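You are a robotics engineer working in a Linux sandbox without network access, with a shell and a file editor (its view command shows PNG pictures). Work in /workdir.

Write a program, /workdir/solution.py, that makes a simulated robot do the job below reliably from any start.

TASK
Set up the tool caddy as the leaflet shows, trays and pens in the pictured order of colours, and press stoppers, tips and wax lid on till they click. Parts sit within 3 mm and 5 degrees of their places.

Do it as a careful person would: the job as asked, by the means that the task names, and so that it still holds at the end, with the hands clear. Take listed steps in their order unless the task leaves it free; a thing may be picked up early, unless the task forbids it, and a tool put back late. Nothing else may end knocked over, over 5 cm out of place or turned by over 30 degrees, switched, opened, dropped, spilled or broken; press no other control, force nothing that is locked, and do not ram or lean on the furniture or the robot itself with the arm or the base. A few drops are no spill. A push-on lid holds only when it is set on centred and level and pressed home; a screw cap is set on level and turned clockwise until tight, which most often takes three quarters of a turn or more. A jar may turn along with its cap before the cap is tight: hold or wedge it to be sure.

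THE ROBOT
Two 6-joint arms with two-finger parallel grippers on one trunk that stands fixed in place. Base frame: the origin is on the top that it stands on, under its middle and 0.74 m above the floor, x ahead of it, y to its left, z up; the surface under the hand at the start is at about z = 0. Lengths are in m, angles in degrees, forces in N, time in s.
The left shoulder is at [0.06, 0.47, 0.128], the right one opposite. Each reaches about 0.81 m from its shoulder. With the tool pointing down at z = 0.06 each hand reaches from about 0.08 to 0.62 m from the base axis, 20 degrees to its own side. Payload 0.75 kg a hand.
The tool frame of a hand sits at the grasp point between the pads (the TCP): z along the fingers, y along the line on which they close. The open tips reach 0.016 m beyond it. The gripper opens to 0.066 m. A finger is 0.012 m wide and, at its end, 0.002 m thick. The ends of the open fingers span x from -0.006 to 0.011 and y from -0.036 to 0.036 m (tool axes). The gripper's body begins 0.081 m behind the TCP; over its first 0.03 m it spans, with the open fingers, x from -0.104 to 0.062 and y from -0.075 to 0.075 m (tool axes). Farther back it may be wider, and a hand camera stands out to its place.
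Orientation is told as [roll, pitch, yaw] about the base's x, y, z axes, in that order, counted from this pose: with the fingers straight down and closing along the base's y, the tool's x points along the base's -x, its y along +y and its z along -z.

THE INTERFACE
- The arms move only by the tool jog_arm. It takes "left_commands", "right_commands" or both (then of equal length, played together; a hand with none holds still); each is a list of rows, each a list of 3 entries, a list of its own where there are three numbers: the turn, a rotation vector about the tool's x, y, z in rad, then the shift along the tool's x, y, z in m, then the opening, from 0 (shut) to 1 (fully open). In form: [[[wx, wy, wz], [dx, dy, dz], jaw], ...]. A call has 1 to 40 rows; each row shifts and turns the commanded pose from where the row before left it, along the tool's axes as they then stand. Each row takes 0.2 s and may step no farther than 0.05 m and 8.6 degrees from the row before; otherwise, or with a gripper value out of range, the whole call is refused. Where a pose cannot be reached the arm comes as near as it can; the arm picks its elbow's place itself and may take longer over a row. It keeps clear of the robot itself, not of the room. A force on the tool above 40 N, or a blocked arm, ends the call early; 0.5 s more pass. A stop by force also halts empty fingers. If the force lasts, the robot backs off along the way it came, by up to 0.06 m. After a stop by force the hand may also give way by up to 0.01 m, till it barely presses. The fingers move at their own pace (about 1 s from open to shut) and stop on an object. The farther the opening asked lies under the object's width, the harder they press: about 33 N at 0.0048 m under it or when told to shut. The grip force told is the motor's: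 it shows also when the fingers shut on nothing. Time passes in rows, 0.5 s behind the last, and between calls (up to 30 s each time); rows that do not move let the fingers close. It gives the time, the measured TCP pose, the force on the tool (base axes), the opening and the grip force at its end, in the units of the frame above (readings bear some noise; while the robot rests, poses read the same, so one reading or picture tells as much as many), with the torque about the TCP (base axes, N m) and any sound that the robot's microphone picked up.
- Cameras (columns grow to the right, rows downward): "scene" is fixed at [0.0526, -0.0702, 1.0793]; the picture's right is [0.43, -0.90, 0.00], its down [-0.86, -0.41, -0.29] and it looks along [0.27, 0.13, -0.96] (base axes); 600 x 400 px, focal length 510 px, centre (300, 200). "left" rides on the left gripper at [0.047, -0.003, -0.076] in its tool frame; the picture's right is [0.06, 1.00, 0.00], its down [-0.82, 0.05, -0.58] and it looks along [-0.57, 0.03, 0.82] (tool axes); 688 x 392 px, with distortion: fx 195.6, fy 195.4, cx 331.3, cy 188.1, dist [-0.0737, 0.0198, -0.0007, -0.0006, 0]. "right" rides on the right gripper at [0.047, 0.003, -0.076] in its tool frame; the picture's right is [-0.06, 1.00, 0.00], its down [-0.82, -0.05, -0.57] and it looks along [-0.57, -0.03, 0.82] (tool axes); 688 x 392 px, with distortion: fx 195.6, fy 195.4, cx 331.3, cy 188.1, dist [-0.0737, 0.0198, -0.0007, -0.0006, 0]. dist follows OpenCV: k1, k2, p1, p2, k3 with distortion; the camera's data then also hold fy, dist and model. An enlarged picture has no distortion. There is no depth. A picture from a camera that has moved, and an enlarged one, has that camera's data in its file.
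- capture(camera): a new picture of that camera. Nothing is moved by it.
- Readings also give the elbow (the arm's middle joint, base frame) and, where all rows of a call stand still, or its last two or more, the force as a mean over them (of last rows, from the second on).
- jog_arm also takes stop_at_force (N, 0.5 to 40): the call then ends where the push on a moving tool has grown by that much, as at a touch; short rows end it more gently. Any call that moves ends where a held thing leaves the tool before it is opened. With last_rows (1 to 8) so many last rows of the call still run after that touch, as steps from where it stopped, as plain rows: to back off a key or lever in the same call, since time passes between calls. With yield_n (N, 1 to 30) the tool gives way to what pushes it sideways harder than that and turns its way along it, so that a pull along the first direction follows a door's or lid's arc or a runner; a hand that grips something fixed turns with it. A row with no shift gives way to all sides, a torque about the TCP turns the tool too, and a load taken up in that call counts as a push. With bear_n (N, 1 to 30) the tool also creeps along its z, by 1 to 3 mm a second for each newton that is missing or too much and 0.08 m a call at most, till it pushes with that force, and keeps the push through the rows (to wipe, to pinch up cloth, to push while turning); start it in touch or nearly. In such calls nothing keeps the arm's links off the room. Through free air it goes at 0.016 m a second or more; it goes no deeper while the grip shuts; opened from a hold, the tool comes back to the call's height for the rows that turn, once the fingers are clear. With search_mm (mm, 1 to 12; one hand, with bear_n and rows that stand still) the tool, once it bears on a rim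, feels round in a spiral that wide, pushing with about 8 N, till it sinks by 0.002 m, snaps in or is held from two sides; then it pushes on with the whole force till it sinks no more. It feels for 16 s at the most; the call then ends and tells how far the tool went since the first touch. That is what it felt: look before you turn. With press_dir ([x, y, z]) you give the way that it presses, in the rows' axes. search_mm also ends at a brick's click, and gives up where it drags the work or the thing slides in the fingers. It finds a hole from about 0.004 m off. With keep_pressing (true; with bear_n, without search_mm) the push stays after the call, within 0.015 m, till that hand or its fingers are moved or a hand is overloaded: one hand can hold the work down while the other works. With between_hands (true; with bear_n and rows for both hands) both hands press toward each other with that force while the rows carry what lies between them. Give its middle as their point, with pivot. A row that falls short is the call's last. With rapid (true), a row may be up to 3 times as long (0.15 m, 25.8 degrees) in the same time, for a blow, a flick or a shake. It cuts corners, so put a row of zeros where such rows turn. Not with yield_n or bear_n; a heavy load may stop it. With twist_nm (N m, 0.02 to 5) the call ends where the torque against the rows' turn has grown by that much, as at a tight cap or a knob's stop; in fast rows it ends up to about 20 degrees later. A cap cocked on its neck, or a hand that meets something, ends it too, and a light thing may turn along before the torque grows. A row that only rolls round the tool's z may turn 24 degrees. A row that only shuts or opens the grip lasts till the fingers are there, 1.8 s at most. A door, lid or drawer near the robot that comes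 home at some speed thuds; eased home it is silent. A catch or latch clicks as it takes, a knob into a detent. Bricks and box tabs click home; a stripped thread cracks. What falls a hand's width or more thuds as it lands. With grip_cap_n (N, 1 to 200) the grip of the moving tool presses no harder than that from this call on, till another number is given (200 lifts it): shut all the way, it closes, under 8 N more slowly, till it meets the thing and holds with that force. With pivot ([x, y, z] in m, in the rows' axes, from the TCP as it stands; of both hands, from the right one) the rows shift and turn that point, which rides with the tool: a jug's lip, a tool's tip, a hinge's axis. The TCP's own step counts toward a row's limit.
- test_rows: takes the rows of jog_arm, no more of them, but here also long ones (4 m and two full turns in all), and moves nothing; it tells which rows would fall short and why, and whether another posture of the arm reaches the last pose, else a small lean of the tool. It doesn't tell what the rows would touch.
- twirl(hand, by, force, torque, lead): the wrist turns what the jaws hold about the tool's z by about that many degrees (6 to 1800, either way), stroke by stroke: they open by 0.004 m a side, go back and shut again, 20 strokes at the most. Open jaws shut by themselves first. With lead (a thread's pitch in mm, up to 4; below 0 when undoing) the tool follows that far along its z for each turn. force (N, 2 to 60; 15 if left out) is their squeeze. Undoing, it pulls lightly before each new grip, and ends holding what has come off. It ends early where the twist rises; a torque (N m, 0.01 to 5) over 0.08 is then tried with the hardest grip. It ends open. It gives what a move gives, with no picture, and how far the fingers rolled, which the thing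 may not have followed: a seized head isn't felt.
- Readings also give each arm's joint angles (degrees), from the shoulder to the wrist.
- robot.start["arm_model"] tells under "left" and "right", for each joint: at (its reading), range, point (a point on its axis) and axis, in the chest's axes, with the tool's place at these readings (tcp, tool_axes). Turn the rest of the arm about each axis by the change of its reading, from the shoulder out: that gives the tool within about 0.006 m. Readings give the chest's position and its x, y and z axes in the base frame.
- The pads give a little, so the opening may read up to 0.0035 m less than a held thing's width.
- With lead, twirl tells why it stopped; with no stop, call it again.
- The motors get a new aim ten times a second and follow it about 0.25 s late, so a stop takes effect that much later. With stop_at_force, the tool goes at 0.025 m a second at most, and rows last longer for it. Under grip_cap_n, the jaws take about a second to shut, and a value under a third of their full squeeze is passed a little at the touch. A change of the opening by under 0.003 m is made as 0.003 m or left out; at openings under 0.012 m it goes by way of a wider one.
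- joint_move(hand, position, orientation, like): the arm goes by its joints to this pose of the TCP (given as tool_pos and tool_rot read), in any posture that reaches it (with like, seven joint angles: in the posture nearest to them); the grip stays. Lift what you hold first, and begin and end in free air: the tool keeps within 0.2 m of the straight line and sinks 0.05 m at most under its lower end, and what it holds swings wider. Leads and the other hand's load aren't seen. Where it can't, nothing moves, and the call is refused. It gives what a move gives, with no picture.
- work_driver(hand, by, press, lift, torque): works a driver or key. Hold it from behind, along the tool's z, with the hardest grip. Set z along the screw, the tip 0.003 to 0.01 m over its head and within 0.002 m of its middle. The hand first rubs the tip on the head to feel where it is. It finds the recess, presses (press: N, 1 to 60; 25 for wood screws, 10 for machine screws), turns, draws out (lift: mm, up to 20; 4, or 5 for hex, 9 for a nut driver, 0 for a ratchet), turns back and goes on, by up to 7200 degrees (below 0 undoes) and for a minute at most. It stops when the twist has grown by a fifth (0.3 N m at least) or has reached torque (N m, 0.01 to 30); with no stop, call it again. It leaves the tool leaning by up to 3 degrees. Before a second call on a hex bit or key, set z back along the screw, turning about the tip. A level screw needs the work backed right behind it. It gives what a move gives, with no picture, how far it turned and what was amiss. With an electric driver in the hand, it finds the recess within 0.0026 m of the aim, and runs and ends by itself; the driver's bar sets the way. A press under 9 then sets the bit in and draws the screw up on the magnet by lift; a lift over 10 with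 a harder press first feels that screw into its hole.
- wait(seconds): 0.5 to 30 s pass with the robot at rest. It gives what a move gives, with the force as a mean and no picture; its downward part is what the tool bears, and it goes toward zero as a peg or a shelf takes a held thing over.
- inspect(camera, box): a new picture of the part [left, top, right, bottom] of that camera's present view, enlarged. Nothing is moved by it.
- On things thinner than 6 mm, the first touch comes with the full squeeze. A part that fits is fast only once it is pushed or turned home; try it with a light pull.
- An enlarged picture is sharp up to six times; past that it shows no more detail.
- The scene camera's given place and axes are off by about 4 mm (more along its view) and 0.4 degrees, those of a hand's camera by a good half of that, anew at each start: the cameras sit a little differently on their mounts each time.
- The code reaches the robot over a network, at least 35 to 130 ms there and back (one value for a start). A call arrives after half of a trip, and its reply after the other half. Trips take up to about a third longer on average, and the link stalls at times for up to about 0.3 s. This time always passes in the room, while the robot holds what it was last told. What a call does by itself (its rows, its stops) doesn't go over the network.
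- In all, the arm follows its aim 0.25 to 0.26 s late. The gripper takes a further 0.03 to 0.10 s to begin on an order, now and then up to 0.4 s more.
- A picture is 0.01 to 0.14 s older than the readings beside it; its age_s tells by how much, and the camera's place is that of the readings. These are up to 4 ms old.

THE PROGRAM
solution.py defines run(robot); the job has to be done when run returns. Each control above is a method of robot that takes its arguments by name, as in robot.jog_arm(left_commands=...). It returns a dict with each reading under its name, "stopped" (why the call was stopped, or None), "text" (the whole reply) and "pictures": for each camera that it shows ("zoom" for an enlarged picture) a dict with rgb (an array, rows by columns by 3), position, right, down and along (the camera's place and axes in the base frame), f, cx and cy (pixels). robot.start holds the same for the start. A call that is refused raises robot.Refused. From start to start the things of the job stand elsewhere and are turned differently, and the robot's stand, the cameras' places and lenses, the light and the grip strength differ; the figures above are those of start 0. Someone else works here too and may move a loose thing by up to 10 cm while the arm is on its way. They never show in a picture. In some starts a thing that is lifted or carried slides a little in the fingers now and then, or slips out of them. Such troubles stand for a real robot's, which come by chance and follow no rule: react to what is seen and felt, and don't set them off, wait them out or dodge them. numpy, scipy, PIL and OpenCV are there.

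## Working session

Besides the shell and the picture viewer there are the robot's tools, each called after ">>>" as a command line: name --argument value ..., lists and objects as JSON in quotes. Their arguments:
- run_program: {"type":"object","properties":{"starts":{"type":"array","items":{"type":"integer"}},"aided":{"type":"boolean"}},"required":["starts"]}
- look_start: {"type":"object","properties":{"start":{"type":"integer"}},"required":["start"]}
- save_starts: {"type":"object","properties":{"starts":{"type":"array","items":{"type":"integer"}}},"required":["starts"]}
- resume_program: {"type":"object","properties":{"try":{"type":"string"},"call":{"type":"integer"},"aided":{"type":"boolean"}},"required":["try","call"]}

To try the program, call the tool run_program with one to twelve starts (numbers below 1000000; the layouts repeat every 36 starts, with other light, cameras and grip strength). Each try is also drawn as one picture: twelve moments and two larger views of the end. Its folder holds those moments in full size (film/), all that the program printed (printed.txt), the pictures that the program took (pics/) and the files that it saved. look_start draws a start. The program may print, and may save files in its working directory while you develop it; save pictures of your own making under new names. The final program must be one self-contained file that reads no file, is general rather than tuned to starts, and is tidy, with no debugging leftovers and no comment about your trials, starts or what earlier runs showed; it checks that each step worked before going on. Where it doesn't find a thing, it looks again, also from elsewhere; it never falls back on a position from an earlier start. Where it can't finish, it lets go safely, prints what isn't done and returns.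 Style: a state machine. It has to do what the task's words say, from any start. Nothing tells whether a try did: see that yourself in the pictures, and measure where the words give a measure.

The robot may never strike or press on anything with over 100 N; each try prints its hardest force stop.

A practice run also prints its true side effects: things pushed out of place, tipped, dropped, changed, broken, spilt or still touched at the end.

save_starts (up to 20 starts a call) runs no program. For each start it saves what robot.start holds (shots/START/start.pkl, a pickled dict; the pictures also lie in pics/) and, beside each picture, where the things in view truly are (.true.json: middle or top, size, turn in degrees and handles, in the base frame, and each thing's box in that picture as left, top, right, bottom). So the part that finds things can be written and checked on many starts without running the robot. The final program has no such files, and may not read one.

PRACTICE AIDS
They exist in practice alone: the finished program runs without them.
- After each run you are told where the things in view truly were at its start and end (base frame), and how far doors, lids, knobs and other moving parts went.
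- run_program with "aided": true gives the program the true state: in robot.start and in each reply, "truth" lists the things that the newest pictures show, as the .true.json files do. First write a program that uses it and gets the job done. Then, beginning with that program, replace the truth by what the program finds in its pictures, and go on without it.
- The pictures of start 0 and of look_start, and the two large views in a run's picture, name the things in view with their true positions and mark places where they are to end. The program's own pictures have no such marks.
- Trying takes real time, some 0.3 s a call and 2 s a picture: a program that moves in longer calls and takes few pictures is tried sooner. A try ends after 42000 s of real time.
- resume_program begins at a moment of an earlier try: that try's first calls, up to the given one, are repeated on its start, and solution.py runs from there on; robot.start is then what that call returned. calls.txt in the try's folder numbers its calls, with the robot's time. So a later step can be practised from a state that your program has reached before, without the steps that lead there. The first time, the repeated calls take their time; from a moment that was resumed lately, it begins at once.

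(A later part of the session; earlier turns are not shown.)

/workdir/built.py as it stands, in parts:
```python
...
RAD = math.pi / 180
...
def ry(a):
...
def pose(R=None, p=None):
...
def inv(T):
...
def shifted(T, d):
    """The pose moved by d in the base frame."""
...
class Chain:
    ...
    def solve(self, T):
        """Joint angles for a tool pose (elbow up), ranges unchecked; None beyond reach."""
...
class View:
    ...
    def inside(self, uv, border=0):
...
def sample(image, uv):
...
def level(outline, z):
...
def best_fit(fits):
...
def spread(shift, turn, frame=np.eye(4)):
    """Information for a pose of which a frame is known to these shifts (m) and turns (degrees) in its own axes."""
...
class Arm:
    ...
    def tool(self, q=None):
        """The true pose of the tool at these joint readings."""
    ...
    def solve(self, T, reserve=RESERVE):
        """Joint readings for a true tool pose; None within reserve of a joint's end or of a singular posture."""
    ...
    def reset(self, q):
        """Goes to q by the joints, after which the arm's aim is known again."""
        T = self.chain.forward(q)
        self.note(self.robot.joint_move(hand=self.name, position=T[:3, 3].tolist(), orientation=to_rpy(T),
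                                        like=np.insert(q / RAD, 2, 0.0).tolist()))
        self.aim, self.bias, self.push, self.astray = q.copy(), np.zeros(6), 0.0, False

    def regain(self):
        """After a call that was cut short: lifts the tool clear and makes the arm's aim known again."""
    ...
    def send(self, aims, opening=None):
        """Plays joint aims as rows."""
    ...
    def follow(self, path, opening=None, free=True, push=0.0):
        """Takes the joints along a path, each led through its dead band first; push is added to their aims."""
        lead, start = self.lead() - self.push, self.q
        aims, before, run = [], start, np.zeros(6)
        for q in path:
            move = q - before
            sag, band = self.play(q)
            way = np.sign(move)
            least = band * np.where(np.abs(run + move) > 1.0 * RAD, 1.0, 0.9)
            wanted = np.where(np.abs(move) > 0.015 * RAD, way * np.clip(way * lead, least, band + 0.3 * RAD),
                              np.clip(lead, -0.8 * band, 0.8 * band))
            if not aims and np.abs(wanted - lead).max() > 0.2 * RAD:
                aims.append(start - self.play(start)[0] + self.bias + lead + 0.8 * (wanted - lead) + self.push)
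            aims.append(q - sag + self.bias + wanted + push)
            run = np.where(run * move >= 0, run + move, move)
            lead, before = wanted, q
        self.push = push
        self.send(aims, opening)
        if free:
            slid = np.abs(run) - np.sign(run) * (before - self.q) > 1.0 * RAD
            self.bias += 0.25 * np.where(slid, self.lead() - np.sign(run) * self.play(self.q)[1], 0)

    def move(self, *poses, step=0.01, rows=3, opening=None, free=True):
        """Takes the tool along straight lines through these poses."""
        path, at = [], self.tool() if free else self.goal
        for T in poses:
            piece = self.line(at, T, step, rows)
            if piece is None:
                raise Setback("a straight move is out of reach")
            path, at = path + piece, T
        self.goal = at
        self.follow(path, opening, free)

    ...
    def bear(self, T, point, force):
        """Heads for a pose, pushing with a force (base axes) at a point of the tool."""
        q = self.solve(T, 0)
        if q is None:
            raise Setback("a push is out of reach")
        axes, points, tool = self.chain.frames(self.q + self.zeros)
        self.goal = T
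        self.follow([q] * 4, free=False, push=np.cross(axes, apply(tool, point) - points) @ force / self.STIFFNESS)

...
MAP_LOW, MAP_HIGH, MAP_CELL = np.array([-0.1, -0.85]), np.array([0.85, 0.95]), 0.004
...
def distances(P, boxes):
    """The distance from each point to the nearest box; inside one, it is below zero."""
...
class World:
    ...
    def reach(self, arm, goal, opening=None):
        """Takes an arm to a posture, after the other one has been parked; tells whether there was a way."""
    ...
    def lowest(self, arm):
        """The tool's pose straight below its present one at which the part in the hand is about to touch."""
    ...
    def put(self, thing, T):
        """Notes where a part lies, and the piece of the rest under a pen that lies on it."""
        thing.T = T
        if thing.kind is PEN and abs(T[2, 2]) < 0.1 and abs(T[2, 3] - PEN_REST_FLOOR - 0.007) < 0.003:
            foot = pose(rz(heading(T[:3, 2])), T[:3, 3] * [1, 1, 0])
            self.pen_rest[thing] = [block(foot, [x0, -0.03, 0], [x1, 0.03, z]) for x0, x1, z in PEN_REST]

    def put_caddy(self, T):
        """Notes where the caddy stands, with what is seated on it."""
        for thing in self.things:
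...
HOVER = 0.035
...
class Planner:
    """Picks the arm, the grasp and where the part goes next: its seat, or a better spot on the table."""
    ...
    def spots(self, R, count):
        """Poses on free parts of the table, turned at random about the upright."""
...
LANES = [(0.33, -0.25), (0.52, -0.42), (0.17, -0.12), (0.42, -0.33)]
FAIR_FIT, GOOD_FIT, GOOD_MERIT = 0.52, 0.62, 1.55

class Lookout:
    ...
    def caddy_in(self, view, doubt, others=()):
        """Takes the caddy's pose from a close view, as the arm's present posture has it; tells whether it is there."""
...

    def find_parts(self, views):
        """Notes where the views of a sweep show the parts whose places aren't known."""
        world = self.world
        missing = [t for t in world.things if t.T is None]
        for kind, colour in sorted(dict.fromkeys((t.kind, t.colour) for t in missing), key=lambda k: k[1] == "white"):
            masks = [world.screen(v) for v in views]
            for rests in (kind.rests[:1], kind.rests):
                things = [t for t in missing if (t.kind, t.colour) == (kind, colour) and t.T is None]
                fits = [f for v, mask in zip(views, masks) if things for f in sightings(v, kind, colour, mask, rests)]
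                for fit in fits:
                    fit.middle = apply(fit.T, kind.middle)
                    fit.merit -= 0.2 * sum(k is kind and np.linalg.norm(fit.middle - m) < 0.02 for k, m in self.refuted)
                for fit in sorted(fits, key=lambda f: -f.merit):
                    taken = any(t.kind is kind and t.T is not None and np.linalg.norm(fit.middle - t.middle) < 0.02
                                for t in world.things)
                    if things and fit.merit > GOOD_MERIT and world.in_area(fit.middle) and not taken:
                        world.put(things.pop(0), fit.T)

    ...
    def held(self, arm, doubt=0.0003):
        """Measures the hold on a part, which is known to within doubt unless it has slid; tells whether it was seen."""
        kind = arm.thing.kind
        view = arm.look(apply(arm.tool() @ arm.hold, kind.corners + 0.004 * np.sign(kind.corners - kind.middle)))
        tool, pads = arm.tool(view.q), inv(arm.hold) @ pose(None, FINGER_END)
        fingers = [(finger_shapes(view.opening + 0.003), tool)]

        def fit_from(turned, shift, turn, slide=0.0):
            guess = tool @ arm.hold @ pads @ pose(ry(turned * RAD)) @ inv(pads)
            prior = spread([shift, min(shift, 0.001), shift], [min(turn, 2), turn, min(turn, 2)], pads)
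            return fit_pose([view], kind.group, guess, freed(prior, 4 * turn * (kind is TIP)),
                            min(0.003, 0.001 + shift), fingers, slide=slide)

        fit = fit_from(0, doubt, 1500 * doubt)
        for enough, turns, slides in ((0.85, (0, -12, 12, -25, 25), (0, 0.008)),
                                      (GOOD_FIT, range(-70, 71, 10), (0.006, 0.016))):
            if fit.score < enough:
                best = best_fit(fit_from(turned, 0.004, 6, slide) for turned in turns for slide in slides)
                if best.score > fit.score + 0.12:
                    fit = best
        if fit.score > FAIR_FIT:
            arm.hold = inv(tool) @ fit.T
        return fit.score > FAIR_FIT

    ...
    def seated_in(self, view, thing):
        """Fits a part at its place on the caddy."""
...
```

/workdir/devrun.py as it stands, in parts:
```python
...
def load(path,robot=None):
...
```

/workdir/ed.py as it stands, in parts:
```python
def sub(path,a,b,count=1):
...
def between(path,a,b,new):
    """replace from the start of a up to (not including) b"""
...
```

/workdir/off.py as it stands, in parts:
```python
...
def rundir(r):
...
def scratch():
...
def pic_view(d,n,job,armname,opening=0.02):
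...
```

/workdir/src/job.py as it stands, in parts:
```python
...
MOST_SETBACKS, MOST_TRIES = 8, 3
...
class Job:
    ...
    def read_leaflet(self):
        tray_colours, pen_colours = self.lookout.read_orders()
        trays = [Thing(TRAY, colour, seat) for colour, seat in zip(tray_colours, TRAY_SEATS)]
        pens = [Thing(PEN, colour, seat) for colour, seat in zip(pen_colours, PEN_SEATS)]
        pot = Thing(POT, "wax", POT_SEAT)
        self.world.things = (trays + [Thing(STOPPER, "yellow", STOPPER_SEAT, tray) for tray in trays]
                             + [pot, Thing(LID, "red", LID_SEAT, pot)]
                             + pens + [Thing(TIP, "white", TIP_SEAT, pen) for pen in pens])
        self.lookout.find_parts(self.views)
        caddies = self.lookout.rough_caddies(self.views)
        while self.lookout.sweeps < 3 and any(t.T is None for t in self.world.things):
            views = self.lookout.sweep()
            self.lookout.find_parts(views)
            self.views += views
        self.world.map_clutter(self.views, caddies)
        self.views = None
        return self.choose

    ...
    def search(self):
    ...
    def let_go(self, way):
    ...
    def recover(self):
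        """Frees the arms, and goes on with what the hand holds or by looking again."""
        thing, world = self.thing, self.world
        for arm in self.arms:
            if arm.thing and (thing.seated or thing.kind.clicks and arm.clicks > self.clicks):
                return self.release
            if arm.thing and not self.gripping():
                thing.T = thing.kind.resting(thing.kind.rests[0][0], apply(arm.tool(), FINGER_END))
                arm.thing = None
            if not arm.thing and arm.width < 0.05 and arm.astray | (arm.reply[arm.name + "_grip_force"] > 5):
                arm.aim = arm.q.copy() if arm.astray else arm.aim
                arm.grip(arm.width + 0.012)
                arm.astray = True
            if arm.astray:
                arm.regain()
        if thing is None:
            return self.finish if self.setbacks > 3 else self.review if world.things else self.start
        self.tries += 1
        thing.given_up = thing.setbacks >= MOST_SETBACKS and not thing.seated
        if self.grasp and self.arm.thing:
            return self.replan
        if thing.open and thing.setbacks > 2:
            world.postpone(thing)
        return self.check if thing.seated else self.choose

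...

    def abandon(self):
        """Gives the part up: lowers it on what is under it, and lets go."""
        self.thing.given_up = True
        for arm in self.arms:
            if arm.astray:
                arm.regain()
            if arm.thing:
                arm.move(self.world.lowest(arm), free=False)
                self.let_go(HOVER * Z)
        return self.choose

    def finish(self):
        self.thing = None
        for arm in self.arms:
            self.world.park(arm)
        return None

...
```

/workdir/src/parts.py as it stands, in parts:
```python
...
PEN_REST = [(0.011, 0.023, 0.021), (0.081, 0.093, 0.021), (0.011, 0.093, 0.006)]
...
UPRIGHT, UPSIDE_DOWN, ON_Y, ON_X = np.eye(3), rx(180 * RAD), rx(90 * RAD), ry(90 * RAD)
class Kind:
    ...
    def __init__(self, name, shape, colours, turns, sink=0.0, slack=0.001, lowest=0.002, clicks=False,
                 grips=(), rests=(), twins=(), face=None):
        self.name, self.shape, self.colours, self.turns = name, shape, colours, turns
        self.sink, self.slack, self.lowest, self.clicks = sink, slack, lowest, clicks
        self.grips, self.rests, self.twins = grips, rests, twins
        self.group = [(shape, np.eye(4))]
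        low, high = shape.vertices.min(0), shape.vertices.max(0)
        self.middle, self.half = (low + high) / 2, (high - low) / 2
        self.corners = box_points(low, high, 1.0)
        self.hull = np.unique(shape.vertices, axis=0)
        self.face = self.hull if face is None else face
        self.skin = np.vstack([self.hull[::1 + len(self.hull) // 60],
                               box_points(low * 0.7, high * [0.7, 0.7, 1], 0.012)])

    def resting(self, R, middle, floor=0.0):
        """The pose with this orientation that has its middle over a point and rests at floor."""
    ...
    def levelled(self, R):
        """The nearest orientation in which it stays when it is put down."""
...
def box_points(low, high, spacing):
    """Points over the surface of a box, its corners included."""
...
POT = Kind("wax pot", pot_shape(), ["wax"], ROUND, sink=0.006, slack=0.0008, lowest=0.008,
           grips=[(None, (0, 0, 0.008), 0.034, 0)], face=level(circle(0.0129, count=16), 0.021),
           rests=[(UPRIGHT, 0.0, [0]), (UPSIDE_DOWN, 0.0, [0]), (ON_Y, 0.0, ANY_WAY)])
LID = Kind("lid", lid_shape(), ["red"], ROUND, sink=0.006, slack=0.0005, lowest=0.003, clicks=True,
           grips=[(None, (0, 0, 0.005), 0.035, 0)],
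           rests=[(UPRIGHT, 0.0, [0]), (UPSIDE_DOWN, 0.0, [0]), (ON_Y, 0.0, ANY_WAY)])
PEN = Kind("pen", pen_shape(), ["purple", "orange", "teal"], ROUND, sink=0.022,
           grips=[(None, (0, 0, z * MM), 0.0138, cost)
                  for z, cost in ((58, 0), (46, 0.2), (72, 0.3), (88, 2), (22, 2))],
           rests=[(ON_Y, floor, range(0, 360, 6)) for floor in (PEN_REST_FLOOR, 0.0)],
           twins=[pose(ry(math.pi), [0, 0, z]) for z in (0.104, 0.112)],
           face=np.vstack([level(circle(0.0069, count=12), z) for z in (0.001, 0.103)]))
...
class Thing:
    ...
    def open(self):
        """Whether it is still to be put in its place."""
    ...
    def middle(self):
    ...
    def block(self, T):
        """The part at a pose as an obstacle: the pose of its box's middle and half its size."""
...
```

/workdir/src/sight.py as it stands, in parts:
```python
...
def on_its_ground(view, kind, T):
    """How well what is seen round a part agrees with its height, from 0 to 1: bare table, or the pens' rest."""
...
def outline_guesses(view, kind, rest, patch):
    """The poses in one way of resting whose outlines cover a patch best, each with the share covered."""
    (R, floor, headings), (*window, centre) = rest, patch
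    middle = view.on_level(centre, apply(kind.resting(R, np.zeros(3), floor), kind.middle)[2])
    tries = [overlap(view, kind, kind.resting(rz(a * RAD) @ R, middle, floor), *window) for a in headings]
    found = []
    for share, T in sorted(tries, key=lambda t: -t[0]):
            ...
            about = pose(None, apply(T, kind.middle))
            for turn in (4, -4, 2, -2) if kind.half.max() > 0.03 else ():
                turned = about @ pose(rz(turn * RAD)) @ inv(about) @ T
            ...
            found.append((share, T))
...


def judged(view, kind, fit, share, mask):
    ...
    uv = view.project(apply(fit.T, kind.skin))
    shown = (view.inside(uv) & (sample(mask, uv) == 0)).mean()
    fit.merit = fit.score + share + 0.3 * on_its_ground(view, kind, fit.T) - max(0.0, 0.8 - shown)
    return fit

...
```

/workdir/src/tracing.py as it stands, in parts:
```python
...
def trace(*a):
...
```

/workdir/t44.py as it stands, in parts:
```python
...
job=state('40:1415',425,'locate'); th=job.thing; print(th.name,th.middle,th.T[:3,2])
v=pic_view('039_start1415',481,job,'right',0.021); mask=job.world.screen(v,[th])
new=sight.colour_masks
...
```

```bash
cd /workdir && cat > e1.py <<'E'
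from ed import *
sub('sight.py','''    shown = (view.inside(uv) & (sample(mask, uv) == 0)).mean()
    fit.merit = fit.score + share + 0.3 * on_its_ground(view, kind, fit.T) - max(0.0, 0.8 - shown)
''','''    too_hidden = (0.3 if kind.long else 0.8) - (view.inside(uv) & (sample(mask, uv) == 0)).mean()
    fit.merit = fit.score + share + 0.3 * on_its_ground(view, kind, fit.T) - max(0.0, too_hidden)
''')
sub('sight.py','if kind.half.max() > 0.03 else ():','if kind.long else ():')
sub('parts.py','''        self.corners = box_points(low, high, 1.0)
''','''        self.corners, self.long = box_points(low, high, 1.0), self.half.max() > 0.03
''')
# the goal is always where the tool was last sent
sub('arm.py','''        self.aim, self.bias, self.push, self.astray = q.copy(), np.zeros(6), 0.0, False
''','''        self.aim, self.bias, self.push, self.astray = q.copy(), np.zeros(6), 0.0, False
        self.goal = self.tool(q)
''')
sub('arm.py','''        self.push = push
        self.send(aims, opening)
''','''        self.push, self.goal = push, self.tool(path[-1])
        self.send(aims, opening)
''')
sub('arm.py','''        """Takes the tool along straight lines through these poses."""
''','''        """Takes the tool along straight lines through these poses; in touch (not free), from where it was last sent."""
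''')
sub('arm.py','''        self.goal = at
''','')
sub('arm.py','''        self.goal = T
''','')
# clutter that turns out to be a part
sub('world.py','''            self.pen_rest[thing] = [block(foot, [x0, -0.03, 0], [x1, 0.03, z]) for x0, x1, z in PEN_REST]
''','''            self.pen_rest[thing] = [block(foot, [x0, -0.03, 0], [x1, 0.03, z]) for x0, x1, z in PEN_REST]
        if self.clutter is not None:
            self.unclutter(thing)
''')
open('src/world.py','a').write('''
    def unclutter(self, thing):
        """Forgets a patch of clutter that has turned out to be this part."""
        there = (self.clutter == 0).astype(np.uint8)
        count, labels = cv2.connectedComponents(there)
        for cells in (np.argwhere(labels == k) for k in range(1, count)):
            away = distances(level(MAP_LOW + cells[:, ::-1] * MAP_CELL, thing.middle[2]), [thing.block(thing.T)])
            if away.min() < 0.005 and away.max() < 0.05:
                there[tuple(cells.T)] = 0
        self.clutter = cv2.distanceTransform(1 - there, cv2.DIST_L2, 5) * MAP_CELL
''')
sub('look.py','FAIR_FIT, GOOD_FIT, GOOD_MERIT = 0.52, 0.62, 1.55','FAIR_FIT, GOOD_FIT = 0.52, 0.62\nGOOD_MERIT, SURE_MERIT = 1.55, 1.87')
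sub('look.py','def find_parts(self, views):','def find_parts(self, views, least=GOOD_MERIT):')
sub('look.py','if things and fit.merit > GOOD_MERIT and','if things and fit.merit > least and')
sub('job.py','''        self.lookout.find_parts(self.views)
        caddies''','''        self.lookout.find_parts(self.views, SURE_MERIT)
        caddies''')
sub('job.py','''            self.lookout.find_parts(views)
            self.views += views
''','''            self.lookout.find_parts(views, SURE_MERIT)
            self.views += views
        self.lookout.find_parts(self.views)
''')
# a pen held the other way round
sub('look.py','''        def fit_from(turned, shift, turn, slide=0.0):
            guess = tool @ arm.hold @ pads @ pose(ry(turned * RAD)) @ inv(pads)
            prior = spread([shift, min(shift, 0.001), shift], [min(turn, 2), turn, min(turn, 2)], pads)
''','''        def fit_from(turned, shift, turn, slide=0.0, twin=np.eye(4)):
            guess = tool @ arm.hold @ pads @ pose(ry(turned * RAD)) @ inv(pads) @ twin
            prior = spread([shift, min(shift, 0.001), shift], [min(turn, 2), turn, min(turn, 2)], inv(twin) @ pads)
''')
sub('look.py','''                best = best_fit(fit_from(turned, 0.004, 6, slide) for turned in turns for slide in slides)
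''','''                tries = [fit_from(turned, 0.004, 6, slide) for turned in turns for slide in slides]
                best = best_fit(tries + [fit_from(0, 0.004, 6, 0.006, twin) for twin in kind.twins if kind is PEN])
''')
sub('job.py','''        if self.grasp and self.arm.thing:
            return self.replan
''','''        if self.grasp and self.arm.thing:
            return self.replan if self.tries <= MOST_TRIES + 2 else self.lay_down
''')
between('job.py','    def abandon(self):','    def finish(self):','''    def lay_down(self):
        """Takes the part over bare table just as the hand holds it, lowers it and lets go."""
        arm, thing, world = self.arm, self.thing, self.world
        thing.T = arm.tool() @ arm.hold
        steps = [(T[:3, 3] - thing.middle) * [1, 1, 0] for T in Planner(world, thing).spots(UPRIGHT, 30)]
        for step in sorted(steps, key=np.linalg.norm):
            if world.reach(arm, arm.solve(shifted(arm.tool(), step))):
                break
        arm.move(world.lowest(arm))
        self.let_go(HOVER * Z)
        thing.T = thing.kind.resting(thing.kind.levelled(thing.T[:3, :3]), thing.middle)
        return self.choose

    def abandon(self):
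        """Gives the part up."""
        self.thing.given_up = True
        for arm in self.arms:
            if arm.astray:
                arm.regain()
        return self.lay_down if self.grasp and self.arm.thing else self.choose

''')
E
python e1.py; python build.py built.py; cat > t48.py <<'E'
from off import *
scratch()
f=sorted(glob.glob(rundir('40:1415')+'/states/*_review.pkl'))[0]; job=load(f)[0]; w=job.world; L=job.lookout
for t in w.things:
    if 'orange' in t.name: t.seated=False; t.T=None
w.put_caddy(shifted(w.caddy,0.004*Y))
for n in (616,618,620,622,624):
  for arm in ('left','right'):
    try: v=pic_view('039_start1415',n,job,arm,0.021)
    except Exception as e: continue
    if L.caddy_in(v,0.003):
        for t in w.things:
            if t.kind in (POT,LID): L.seated_in(v,t)
        break
E
python t48.py
```

```text
2539 lines; 0 over 120
    . fit 616_caddy 0.89 [-0.1 -0.5 0.6][0.1 -0.0 -0.3]
    . fit 616_seated-wax-pot 0.79 [0.2 0.2 -1.0][3.3 1.0 0.9]
    . fit 616_seated-lid-of-the-wax-pot 0.70 [-0.3 -0.8 -1.0][-2.9 -2.2 -0.2]
    . fit 618_caddy 0.85 [0.1 0.1 -0.6][-0.0 -0.1 -0.0]
    . fit 618_seated-wax-pot 0.60 [-1.2 0.8 -1.2][5.2 3.5 0.2]
    . fit 618_seated-lid-of-the-wax-pot 0.56 [0.7 -1.4 -0.3][4.2 0.4 1.2]
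    . fit 620_caddy 0.72 [0.0 0.3 1.1][0.5 0.3 0.1]
    . fit 620_seated-wax-pot 0.44 [-1.3 -0.7 0.6][1.2 0.6 0.1]
    . fit 620_seated-lid-of-the-wax-pot 0.48 [-0.1 -1.9 -0.8][-0.8 0.8 -0.4]
    . fit 622_caddy 0.67 [-1.4 -0.8 0.0][-0.2 -0.3 0.7]
    . fit 622_seated-wax-pot 0.53 [-0.7 0.5 0.2][4.6 -2.8 -1.1]
    . fit 622_seated-lid-of-the-wax-pot 0.50 [1.7 -1.6 -2.9][-0.1 -1.6 -2.5]
    . fit 624_caddy 0.70 [0.2 0.0 0.3][0.2 -0.2 -0.1]
    . fit 624_seated-wax-pot 0.40 [-0.0 0.4 0.8][0.1 -5.0 0.4]
    . fit 624_seated-lid-of-the-wax-pot 0.54 [-2.4 -0.2 -0.1][1.6 3.8 -0.0]
```

```bash
cd /workdir && python - <<'E'
import glob,re,collections,numpy as np
D=collections.defaultdict(list); C=collections.defaultdict(list); N=[]
for f in sorted(glob.glob('runs/0[34]*/trace.txt')):
    t=open(f).read()
    for blk in re.split(r'\n(?=\[\d+ t=)',t):
        head=blk.split('\n')[0]; S=re.findall(r'fit (\d+)_seated-(\S+) ([\d.]+)',blk); kind=lambda n:'tray' if n.endswith('tray') and 'of-the' not in n else 'pen' if n.endswith('pen') and 'of-the' not in n else n.split('-')[0]
        if '] review' in head and S:
            first=min(int(s[0]) for s in S); N.append(max(int(s[0]) for s in S)-first+1)
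            for name in {s[1] for s in S}: D[kind(name)].append(max(float(s[2]) for s in S if s[1]==name and int(s[0])<=first+1))
        elif re.search(r'\] check ',head) and S: C[kind(S[0][1])].append(max(float(s[2]) for s in S))
for k in D: print(k,'review',len(D[k]),np.percentile(D[k],[0,2,10,25,50]).round(2),'close',len(C[k]),np.sort(C[k])[:5],np.percentile(C[k],[5,50]).round(2))
print(np.bincount(N))
E
```

```text
wax review 50 [0.   0.   0.72 0.82 0.87] close 54 [0.82 0.83 0.86 0.86 0.86] [0.86 0.9 ]
tip review 144 [0.   0.   0.89 0.91 0.93] close 177 [0.81 0.83 0.83 0.83 0.84] [0.84 0.89]
pen review 149 [0.69 0.95 0.98 0.99 0.99] close 149 [0.78 0.81 0.82 0.82 0.83] [0.83 0.93]
tray review 199 [0.78 0.84 0.88 0.91 0.94] close 217 [0.85 0.86 0.86 0.87 0.87] [0.88 0.95]
lid review 49 [0.84 0.84 0.87 0.88 0.9 ] close 53 [0.87 0.89 0.89 0.89 0.9 ] [0.89 0.97]
stopper review 198 [0.79 0.8  0.83 0.86 0.9 ] close 215 [0.82 0.82 0.82 0.83 0.83] [0.85 0.91]
[ 0 17 15 15  1  2]
```

```bash
cd /workdir && ls && wc -l src/*.py && cat conf.json && cat stub.py && grep -n "doubtful" -A28 src/look.py | head -80
```

```text
__pycache__
a.txt
b.txt
build.py
built.py
built_039.py
cal.pkl
cal2.pkl
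cal3.pkl
chk.py
conf.json
dev.py
devrun.py
dg.py
e1.py
ed.py
exp1.py
fv.py
leaf.pkl
log6.pkl
log7.pkl
mont.py
off.py
pics
probe2.pkl
pv.py
refine.py
replay.py
rs.py
runs
shapes_dev.py
shots
solution.py
src
src_bak1
start0
stat0.pkl
stat1.pkl
stub.py
t1.py
t10.py
t11.py
t12.py
t13.py
t14.py
t15.py
t16.py
t17.py
t18.py
t19.py
t2.py
t20.py
t21.py
t22.py
t23.py
t24.py
t25.py
t26.py
t27.py
t28.py
t29.py
t3.py
t30.py
t31.py
t32.py
t33.py
t34.py
t35.py
t36.py
t37.py
t38.py
t39.py
t4.py
t40.py
t41.py
t42.py
t43.py
t44.py
t45.py
t46.py
t47.py
t48.py
t5.py
t6.py
t7.py
t8.py
t9.py
tr.sh
truthlist.py
v
vw.py
walls.pkl
   237 src/arm.py
   348 src/fit.py
   153 src/geom.py
   389 src/job.py
   295 src/look.py
   205 src/parts.py
   221 src/plan.py
   408 src/sight.py
    38 src/tracing.py
   299 src/world.py
  2593 total
{"halt":"sum(t.setbacks for t in job.world.things)+job.setbacks>7"}
import sys; sys.path.insert(0,'/workdir')
from devrun import run
280:    def doubtful(self):
281-        """The seated parts that two views of the whole caddy don't bear out."""
282-        world, used = self.world, []
283-        left = [t for t in world.things if t.seated]
284-        for _ in range(2):
285-            middle, front = apply(world.caddy, [0, 0, 0.06]), -world.caddy[:3, 1]
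286-            arm = self.watch(middle, 0.28, (30, 45), world.things, facing=front, used=used)
287-            view = arm.look(np.vstack([apply(world.caddy, CADDY.corners)] + [t.corners() for t in left]))
288-            if not self.caddy_in(view, 0.003):
289-                self.find_caddy()
290-                continue
291-            fits = [(t, self.seated_in(view, t)) for t in left]
292-            left = [t for t, fit in fits if fit.score < 0.7 or gap(fit.T, t.T)[0] > 0.003]
293-            if not left:
294-                break
295-        return left
```

```bash
cd /workdir && cat src/job.py
```

```text
from look import *

# ------------------------------------------------------------------ the job

MOST_SETBACKS, MOST_TRIES = 8, 3
PUSHES = (5, 10, 15, 20, 25, 29, 33, 37)
OVER_SEAT = 0.025


class Job:
    """The state machine: each state does one step, checks it, and gives the next state."""

    def __init__(self, robot):
        self.arms = [Arm(robot, "left"), Arm(robot, "right")]
        self.world = World(self.arms)
        self.lookout = Lookout(self.world)
        self.views = self.thing = self.grasp = self.target = None
        self.to_seat, self.seat_error = False, np.eye(4)
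        self.tries = self.clicks = self.setbacks = self.reviews = 0

    @property
    def arm(self):
        return self.grasp.arm

    # Getting ready

    def start(self):
        for arm in self.arms:
            arm.reset(arm.parking)
        return self.survey

    def survey(self):
        self.views = self.lookout.sweep()
        self.world.caddy = self.lookout.rough_caddies(self.views)[0]
        self.world.middle = self.world.caddy[1, 3]
        return self.calibrate

    def calibrate(self):
        for arm in self.arms[::-1]:
            self.lookout.calibrate(arm, (0.36, 0.42), 0.29, 4)
        if not self.lookout.calibrated(2):
            raise Setback("the caddy can't be made out")
        self.lookout.find_leaflet(self.views)
        self.world.margin = TRAVEL_MARGIN
        for arm in self.arms:
            self.lookout.calibrate(arm, (0.22, 0.3), 0.12, 4)
        if not self.lookout.calibrated(5):
            raise Setback("the caddy can't be made out")
        self.lookout.find_leaflet(self.views)
        trace("zeros", *[a.zeros / RAD for a in self.arms], "caddy", self.world.caddy[:2, 3] * 1000)
        return self.read_leaflet

    def read_leaflet(self):
        tray_colours, pen_colours = self.lookout.read_orders()
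        trays = [Thing(TRAY, colour, seat) for colour, seat in zip(tray_colours, TRAY_SEATS)]
        pens = [Thing(PEN, colour, seat) for colour, seat in zip(pen_colours, PEN_SEATS)]
        pot = Thing(POT, "wax", POT_SEAT)
        self.world.things = (trays + [Thing(STOPPER, "yellow", STOPPER_SEAT, tray) for tray in trays]
                             + [pot, Thing(LID, "red", LID_SEAT, pot)]
                             + pens + [Thing(TIP, "white", TIP_SEAT, pen) for pen in pens])
        self.lookout.find_parts(self.views, SURE_MERIT)
        caddies = self.lookout.rough_caddies(self.views)
        while self.lookout.sweeps < 3 and any(t.T is None for t in self.world.things):
            views = self.lookout.sweep()
            self.lookout.find_parts(views, SURE_MERIT)
            self.views += views
        self.lookout.find_parts(self.views)
        self.world.map_clutter(self.views, caddies)
        self.views = None
        return self.choose

    # Taking a part

    def choose(self):
        """Takes the parts in the leaflet's order; one that the pens would wall in is moved aside before them."""
        for thing in self.world.things:
            thing.given_up |= bool(thing.host and thing.host.given_up)
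        left = [t for t in self.world.things if t.open]
        self.thing = left[0] if left else None
        if not left:
            self.reviews += 1
            return self.review if self.reviews < 4 else self.finish
        if self.thing.kind in (PEN, TIP):
            unmoved = (t for t in left[1:] if t.T is not None and not t.moves)
            self.thing = next((t for t in unmoved if Planner(self.world, t).walled_in()), self.thing)
        return self.locate

    def locate(self):
        return self.plan if self.thing.T is not None and self.lookout.examine(self.thing) else self.search

    def search(self):
        self.lookout.find_caddy()
        self.lookout.find_parts(self.lookout.sweep())
        raise Setback("it was not where it was thought to be")

    def plan(self):
        planner = Planner(self.world, self.thing)
        self.grasp, self.target, self.to_seat = planner.choose(planner.picks())
        self.thing.tried.append((self.arm, (self.thing.T @ self.grasp.G)[:3, :3]))
        trace("plan", self.arm.name, self.to_seat, self.grasp.width * 1000, (self.thing.T @ self.grasp.G)[2, :3], (self.target @ self.grasp.G)[2, :3])
        return self.pick

    def take(self):
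        """Closes the hand on the part."""
        thing, grasp, arm = self.thing, self.grasp, self.arm
        self.world.travel(arm, shifted(thing.T @ grasp.G, grasp.way), grasp.width + grasp.spare)
        fit = self.lookout.lying(arm, thing)
        if fit.score < GOOD_FIT or gap(fit.T, thing.T)[0] > 0.006:
            raise Setback("it has moved")
        roll = offset_of(thing.T, fit.T)[5] * (thing.kind is TIP)
        tool = fit.T @ pose(rz(-roll)) @ grasp.G
        thing.T = fit.T
        arm.move(shifted(tool, 0.012 * unit(grasp.way)))
        arm.settle(tool, FINGER_END, 0.0009)
        arm.grip(max(0.0, grasp.width - 0.012))
        trace("width", arm.width * 1000, arm.reply[arm.name + "_grip_force"])
        if not self.gripping():
            raise Setback("the fingers didn't close on it")
        self.clicks = arm.clicks
        aside = apply(inv(arm.tool()) @ tool, FINGER_END)[1]
        arm.thing, arm.hold = thing, shifted(inv(arm.tool()) @ thing.T, -aside * Y)
        return tool

    def present_grasp(self):
        return Grasp(self.arm, inv(self.arm.hold), self.grasp.width, measured=True)

    def gripping(self):
        return -0.005 < self.arm.width - self.grasp.width < 0.002

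    def pick(self):
        self.arm.move(shifted(self.take(), self.grasp.way))
        self.tries = 0
        if not self.lookout.held(self.arm, doubt=0.001):
            raise Setback("it doesn't sit in the hand as it should")
        return self.carry if self.to_seat else self.set_down

    def set_down(self):
        arm, thing = self.arm, self.thing
        planner = Planner(self.world, thing)
        way = planner.approach(self.grasp, self.target, LET_GO, planner.now)
        self.world.travel(arm, shifted(self.target, HOVER * Z if way is None else way) @ inv(arm.hold))
        self.lookout.held(arm)
        tool = self.target @ inv(arm.hold)
        arm.settle(shifted(tool, 0.004 * Z), FINGER_END, 0.0015)
        arm.move(tool, free=False)
        self.let_go(HOVER * Z if way is None else way)
        thing.T = thing.kind.resting(thing.kind.levelled(thing.T[:3, :3]), thing.middle)
        thing.moves, thing.tried = thing.moves + 1, []
        if thing.moves > 4:
            raise Setback("moving it doesn't bring it nearer to its place")
        return self.review if self.tries >= MOST_TRIES else self.choose

    def let_go(self, way):
        arm = self.arm
        self.thing.T = arm.tool() @ arm.hold
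        arm.grip(self.grasp.width + LET_GO)
        arm.thing = None
        arm.move(shifted(arm.tool(), way))

    # Putting it in its place

    def aim(self):
        """The part's pose in its seat, in the turn that is nearest to the planned one."""
        self.target = self.thing.kind.nearest(self.world.place_of(self.thing) @ self.seat_error, self.target)
        return self.target

    def over_seat(self):
        return shifted(self.aim(), (self.thing.kind.sink + OVER_SEAT) * Z) @ inv(self.arm.hold)

    def carry(self):
        self.seat_error = np.eye(4)
        self.world.travel(self.arm, self.over_seat())
        return self.align

    def align(self):
        """Measures the hold and the seat from just above it."""
        arm, thing, world, lookout = self.arm, self.thing, self.world, self.lookout
        if not lookout.held(arm):
            raise Setback("it doesn't sit in the hand as it should")
        turned = gap(arm.tool(), self.over_seat())[1] > 6 * RAD
        if turned or not Planner(world, thing).enters(self.present_grasp(), self.aim()):
            return self.replan
        seen = lookout.caddy_in(arm.look(apply(world.caddy, CADDY.corners)), 0.003)
        view = arm.look(apply(self.aim(), level(circle(0.045, count=8), thing.kind.sink)))
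        if not lookout.caddy_in(view, 0.001) and not seen:
            before = world.caddy
            lookout.find_caddy()
            self.tries += 1
            if gap(before, world.caddy)[0] > 0.003 or self.tries < 2:
                return self.replan
            raise Setback("its seat can't be seen")
        if thing.host:
            self.seat_error = inv(world.place_of(thing)) @ lookout.host_in(view, thing.host) @ thing.seat
        return self.insert

    def miss(self):
        """Where the held part's foot is against its seat, in the seat's axes."""
        miss = offset_of(self.target, self.arm.tool() @ self.arm.hold)
        trace("miss", miss[:3] * 1000, miss[3:] / RAD, "force", self.arm.force)
        return miss

    def insert(self):
        arm, kind = self.arm, self.thing.kind
        self.target = shifted(self.aim(), 0.0008 * (self.tries > 1) * unit(np.r_[self.world.random.normal(size=2), 0]))
        first, *rest = [T @ inv(arm.hold) for T in entry(kind, self.target, inv(arm.hold))]
        arm.move(shifted(first, 0.004 * Z))
        arm.settle(first, arm.hold[:3, 3], kind.slack)
        for tool in rest:
            arm.move(tool, step=0.003, free=False)
            trace_call(self.miss())
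        return self.press

    def push(self, force):
        """Pushes the held part on along its seat's axis; gives how far it still has to go."""
        axis = self.target[:3, 2]
        self.arm.bear(shifted(self.target, (self.miss()[2] - 0.0015) * axis) @ inv(self.arm.hold),
                      self.arm.hold[:3, 3], -force * axis)
        return self.miss()[2]

    def press(self):
        arm, thing, kind = self.arm, self.thing, self.thing.kind
        left = self.miss()[2]
        for force in PUSHES if kind.clicks else (4,):
            if arm.clicks > self.clicks or np.linalg.norm(arm.force) > 33:
                break
            left = self.push(force)
            if force >= 10 and not -0.0025 < left < kind.sink - 0.001:
                break
        thing.clicked = arm.clicks > self.clicks
        arm.ease()
        if thing.clicked if kind.clicks else left < (0.006 if kind is PEN else 0.003):
            self.let_go((kind.sink + 0.03) * Z)
            return self.check
        self.lookout.held(arm)
        arm.move(shifted(self.target, max(left, self.miss()[2]) * Z) @ inv(arm.hold), self.over_seat())
        self.tries += 2 if left < kind.sink / 3 else 1
        if self.tries > MOST_TRIES:
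            raise Setback("it doesn't go home")
        return self.align

    def check(self):
        """Looks at a part that was let go in its seat."""
        thing, kind, world = self.thing, self.thing.kind, self.world
        if thing.clicked:
            thing.T = world.place_of(thing) @ pose(rz(heading((inv(world.place_of(thing)) @ thing.T)[:3, 0])))
        fit = self.lookout.in_place(thing)
        seat = world.place_of(thing)
        miss = offset_of(kind.nearest(seat, fit.T), fit.T)
        thing.T, thing.seated = fit.T, False
        if fit.score < (FAIR_FIT if thing.clicked else GOOD_FIT):
            thing.clicked = False
            raise Setback("it is not in its seat")
        if not thing.clicked and (miss[2] > (0.008 if kind is PEN else 0.0035) or np.linalg.norm(miss[3:5]) > 5 * RAD):
            thing.setbacks += 1
            return self.plan if thing.setbacks < MOST_SETBACKS else self.recover
        thing.seated = True
        aside = np.clip((inv(seat) @ fit.T)[:2, 3], -0.0005, 0.0005)
        thing.T = seat @ pose(rz(miss[5] if kind is TIP else 0), np.r_[aside, 0])
        return self.check_blade if kind is TIP else self.choose

    def check_blade(self):
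        thing = self.thing
        thing.T = thing.T @ pose(rz(self.lookout.blade(thing)))
        thing.askew = offset_of(thing.kind.nearest(self.world.place_of(thing), thing.T), thing.T)[5]
        trace("askew", thing.askew / RAD)
        return self.turn if abs(thing.askew) > 2.2 * RAD and thing.turns < 4 else self.choose

    def turn(self):
        """Takes a seated tip again and turns it, with its pen, till its blade lies as the leaflet shows."""
        thing = self.thing
        thing.turns += 1
        picks = [g for _, g in Planner(self.world, thing).picks() if abs(g.G[2, 1]) < 0.5]
        if not picks:
            raise Setback("no grasp turns it")
        self.grasp = picks[0]
        self.take()
        self.arm.move(self.arm.tool() @ self.arm.hold @ pose(rz(-thing.askew)) @ inv(self.arm.hold), rows=5, free=False)
        self.let_go(self.grasp.way)
        return self.check

    def review(self):
        """Looks over the whole caddy; what isn't in its place is done again, and once also what was given up."""
        for thing in (t for t in self.world.things if t.given_up and self.reviews == 1):
            thing.given_up, thing.setbacks, thing.moves = False, MOST_SETBACKS - 4, 0
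        for thing in self.lookout.doubtful():
            if self.lookout.in_place(thing).score < FAIR_FIT:
                thing.seated = thing.clicked = False
        return self.choose if any(t.open for t in self.world.things) else self.finish

    # After a setback

    def replan(self):
        """Finds a new way for the part that the hand holds: to its seat, or after many tries to the table."""
        arm, thing = self.arm, self.thing
        may_seat = self.lookout.held(arm) and self.tries < MOST_TRIES and thing.open
        thing.T = arm.tool() @ arm.hold
        planner = Planner(self.world, thing)
        self.grasp, self.target, self.to_seat = planner.choose([(0.0, self.present_grasp())], may_seat)
        return self.carry if self.to_seat else self.set_down

    def recover(self):
        """Frees the arms, and goes on with what the hand holds or by looking again."""
        thing, world = self.thing, self.world
        for arm in self.arms:
            if arm.thing and (thing.seated or thing.kind.clicks and arm.clicks > self.clicks):
                return self.release
            if arm.thing and not self.gripping():
                thing.T = thing.kind.resting(thing.kind.rests[0][0], apply(arm.tool(), FINGER_END))
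                arm.thing = None
            if not arm.thing and arm.width < 0.05 and arm.astray | (arm.reply[arm.name + "_grip_force"] > 5):
                arm.aim = arm.q.copy() if arm.astray else arm.aim
                arm.grip(arm.width + 0.012)
                arm.astray = True
            if arm.astray:
                arm.regain()
        if thing is None:
            return self.finish if self.setbacks > 3 else self.review if world.things else self.start
        self.tries += 1
        thing.given_up = thing.setbacks >= MOST_SETBACKS and not thing.seated
        if self.grasp and self.arm.thing:
            return self.replan if self.tries <= MOST_TRIES + 2 else self.lay_down
        if thing.open and thing.setbacks > 2:
            world.postpone(thing)
        return self.check if thing.seated else self.choose

    def release(self):
        """Lets go of a part that has clicked home, though the move was cut short."""
        arm = self.arm
        if arm.astray:
            arm.aim, arm.push, arm.astray = arm.q.copy(), 0.0, False
            arm.move(self.aim() @ inv(arm.hold), step=0.003)
        self.thing.clicked = True
        self.let_go((self.thing.kind.sink + 0.03) * Z)
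        arm.reset(arm.q)
        return self.check

    def setback(self, why):
        """Counts a setback against the part in hand, or against the job as a whole."""
        counted = self.thing or self
        counted.setbacks += 1
        print(f"{self.thing.name if self.thing else 'job'}: {why}")
        if counted.setbacks < MOST_SETBACKS + 3:
            return self.recover
        return self.abandon if counted.setbacks < MOST_SETBACKS + 6 and self.thing else None

    def lay_down(self):
        """Takes the part over bare table just as the hand holds it, lowers it and lets go."""
        arm, thing, world = self.arm, self.thing, self.world
        thing.T = arm.tool() @ arm.hold
        steps = [(T[:3, 3] - thing.middle) * [1, 1, 0] for T in Planner(world, thing).spots(UPRIGHT, 30)]
        for step in sorted(steps, key=np.linalg.norm):
            if world.reach(arm, arm.solve(shifted(arm.tool(), step))):
                break
        arm.move(world.lowest(arm))
        self.let_go(HOVER * Z)
        thing.T = thing.kind.resting(thing.kind.levelled(thing.T[:3, :3]), thing.middle)
        return self.choose

    def abandon(self):
        """Gives the part up."""
        self.thing.given_up = True
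        for arm in self.arms:
            if arm.astray:
                arm.regain()
        return self.lay_down if self.grasp and self.arm.thing else self.choose

    def finish(self):
        self.thing = None
        for arm in self.arms:
            self.world.park(arm)
        return None

    def report(self):
        left = [t.name for t in self.world.things if not t.seated or abs(t.askew) > 5 * RAD]
        if not self.world.things:
            print("Nothing is done.")
        else:
            print("Not done: " + ", ".join(left) if left else "The caddy is set up.")


def run(robot):
    job = Job(robot)
    state = job.start
    while state:
        try:
            state = state()
        except Exception as why:
            state = job.setback(why)
    job.report()
```

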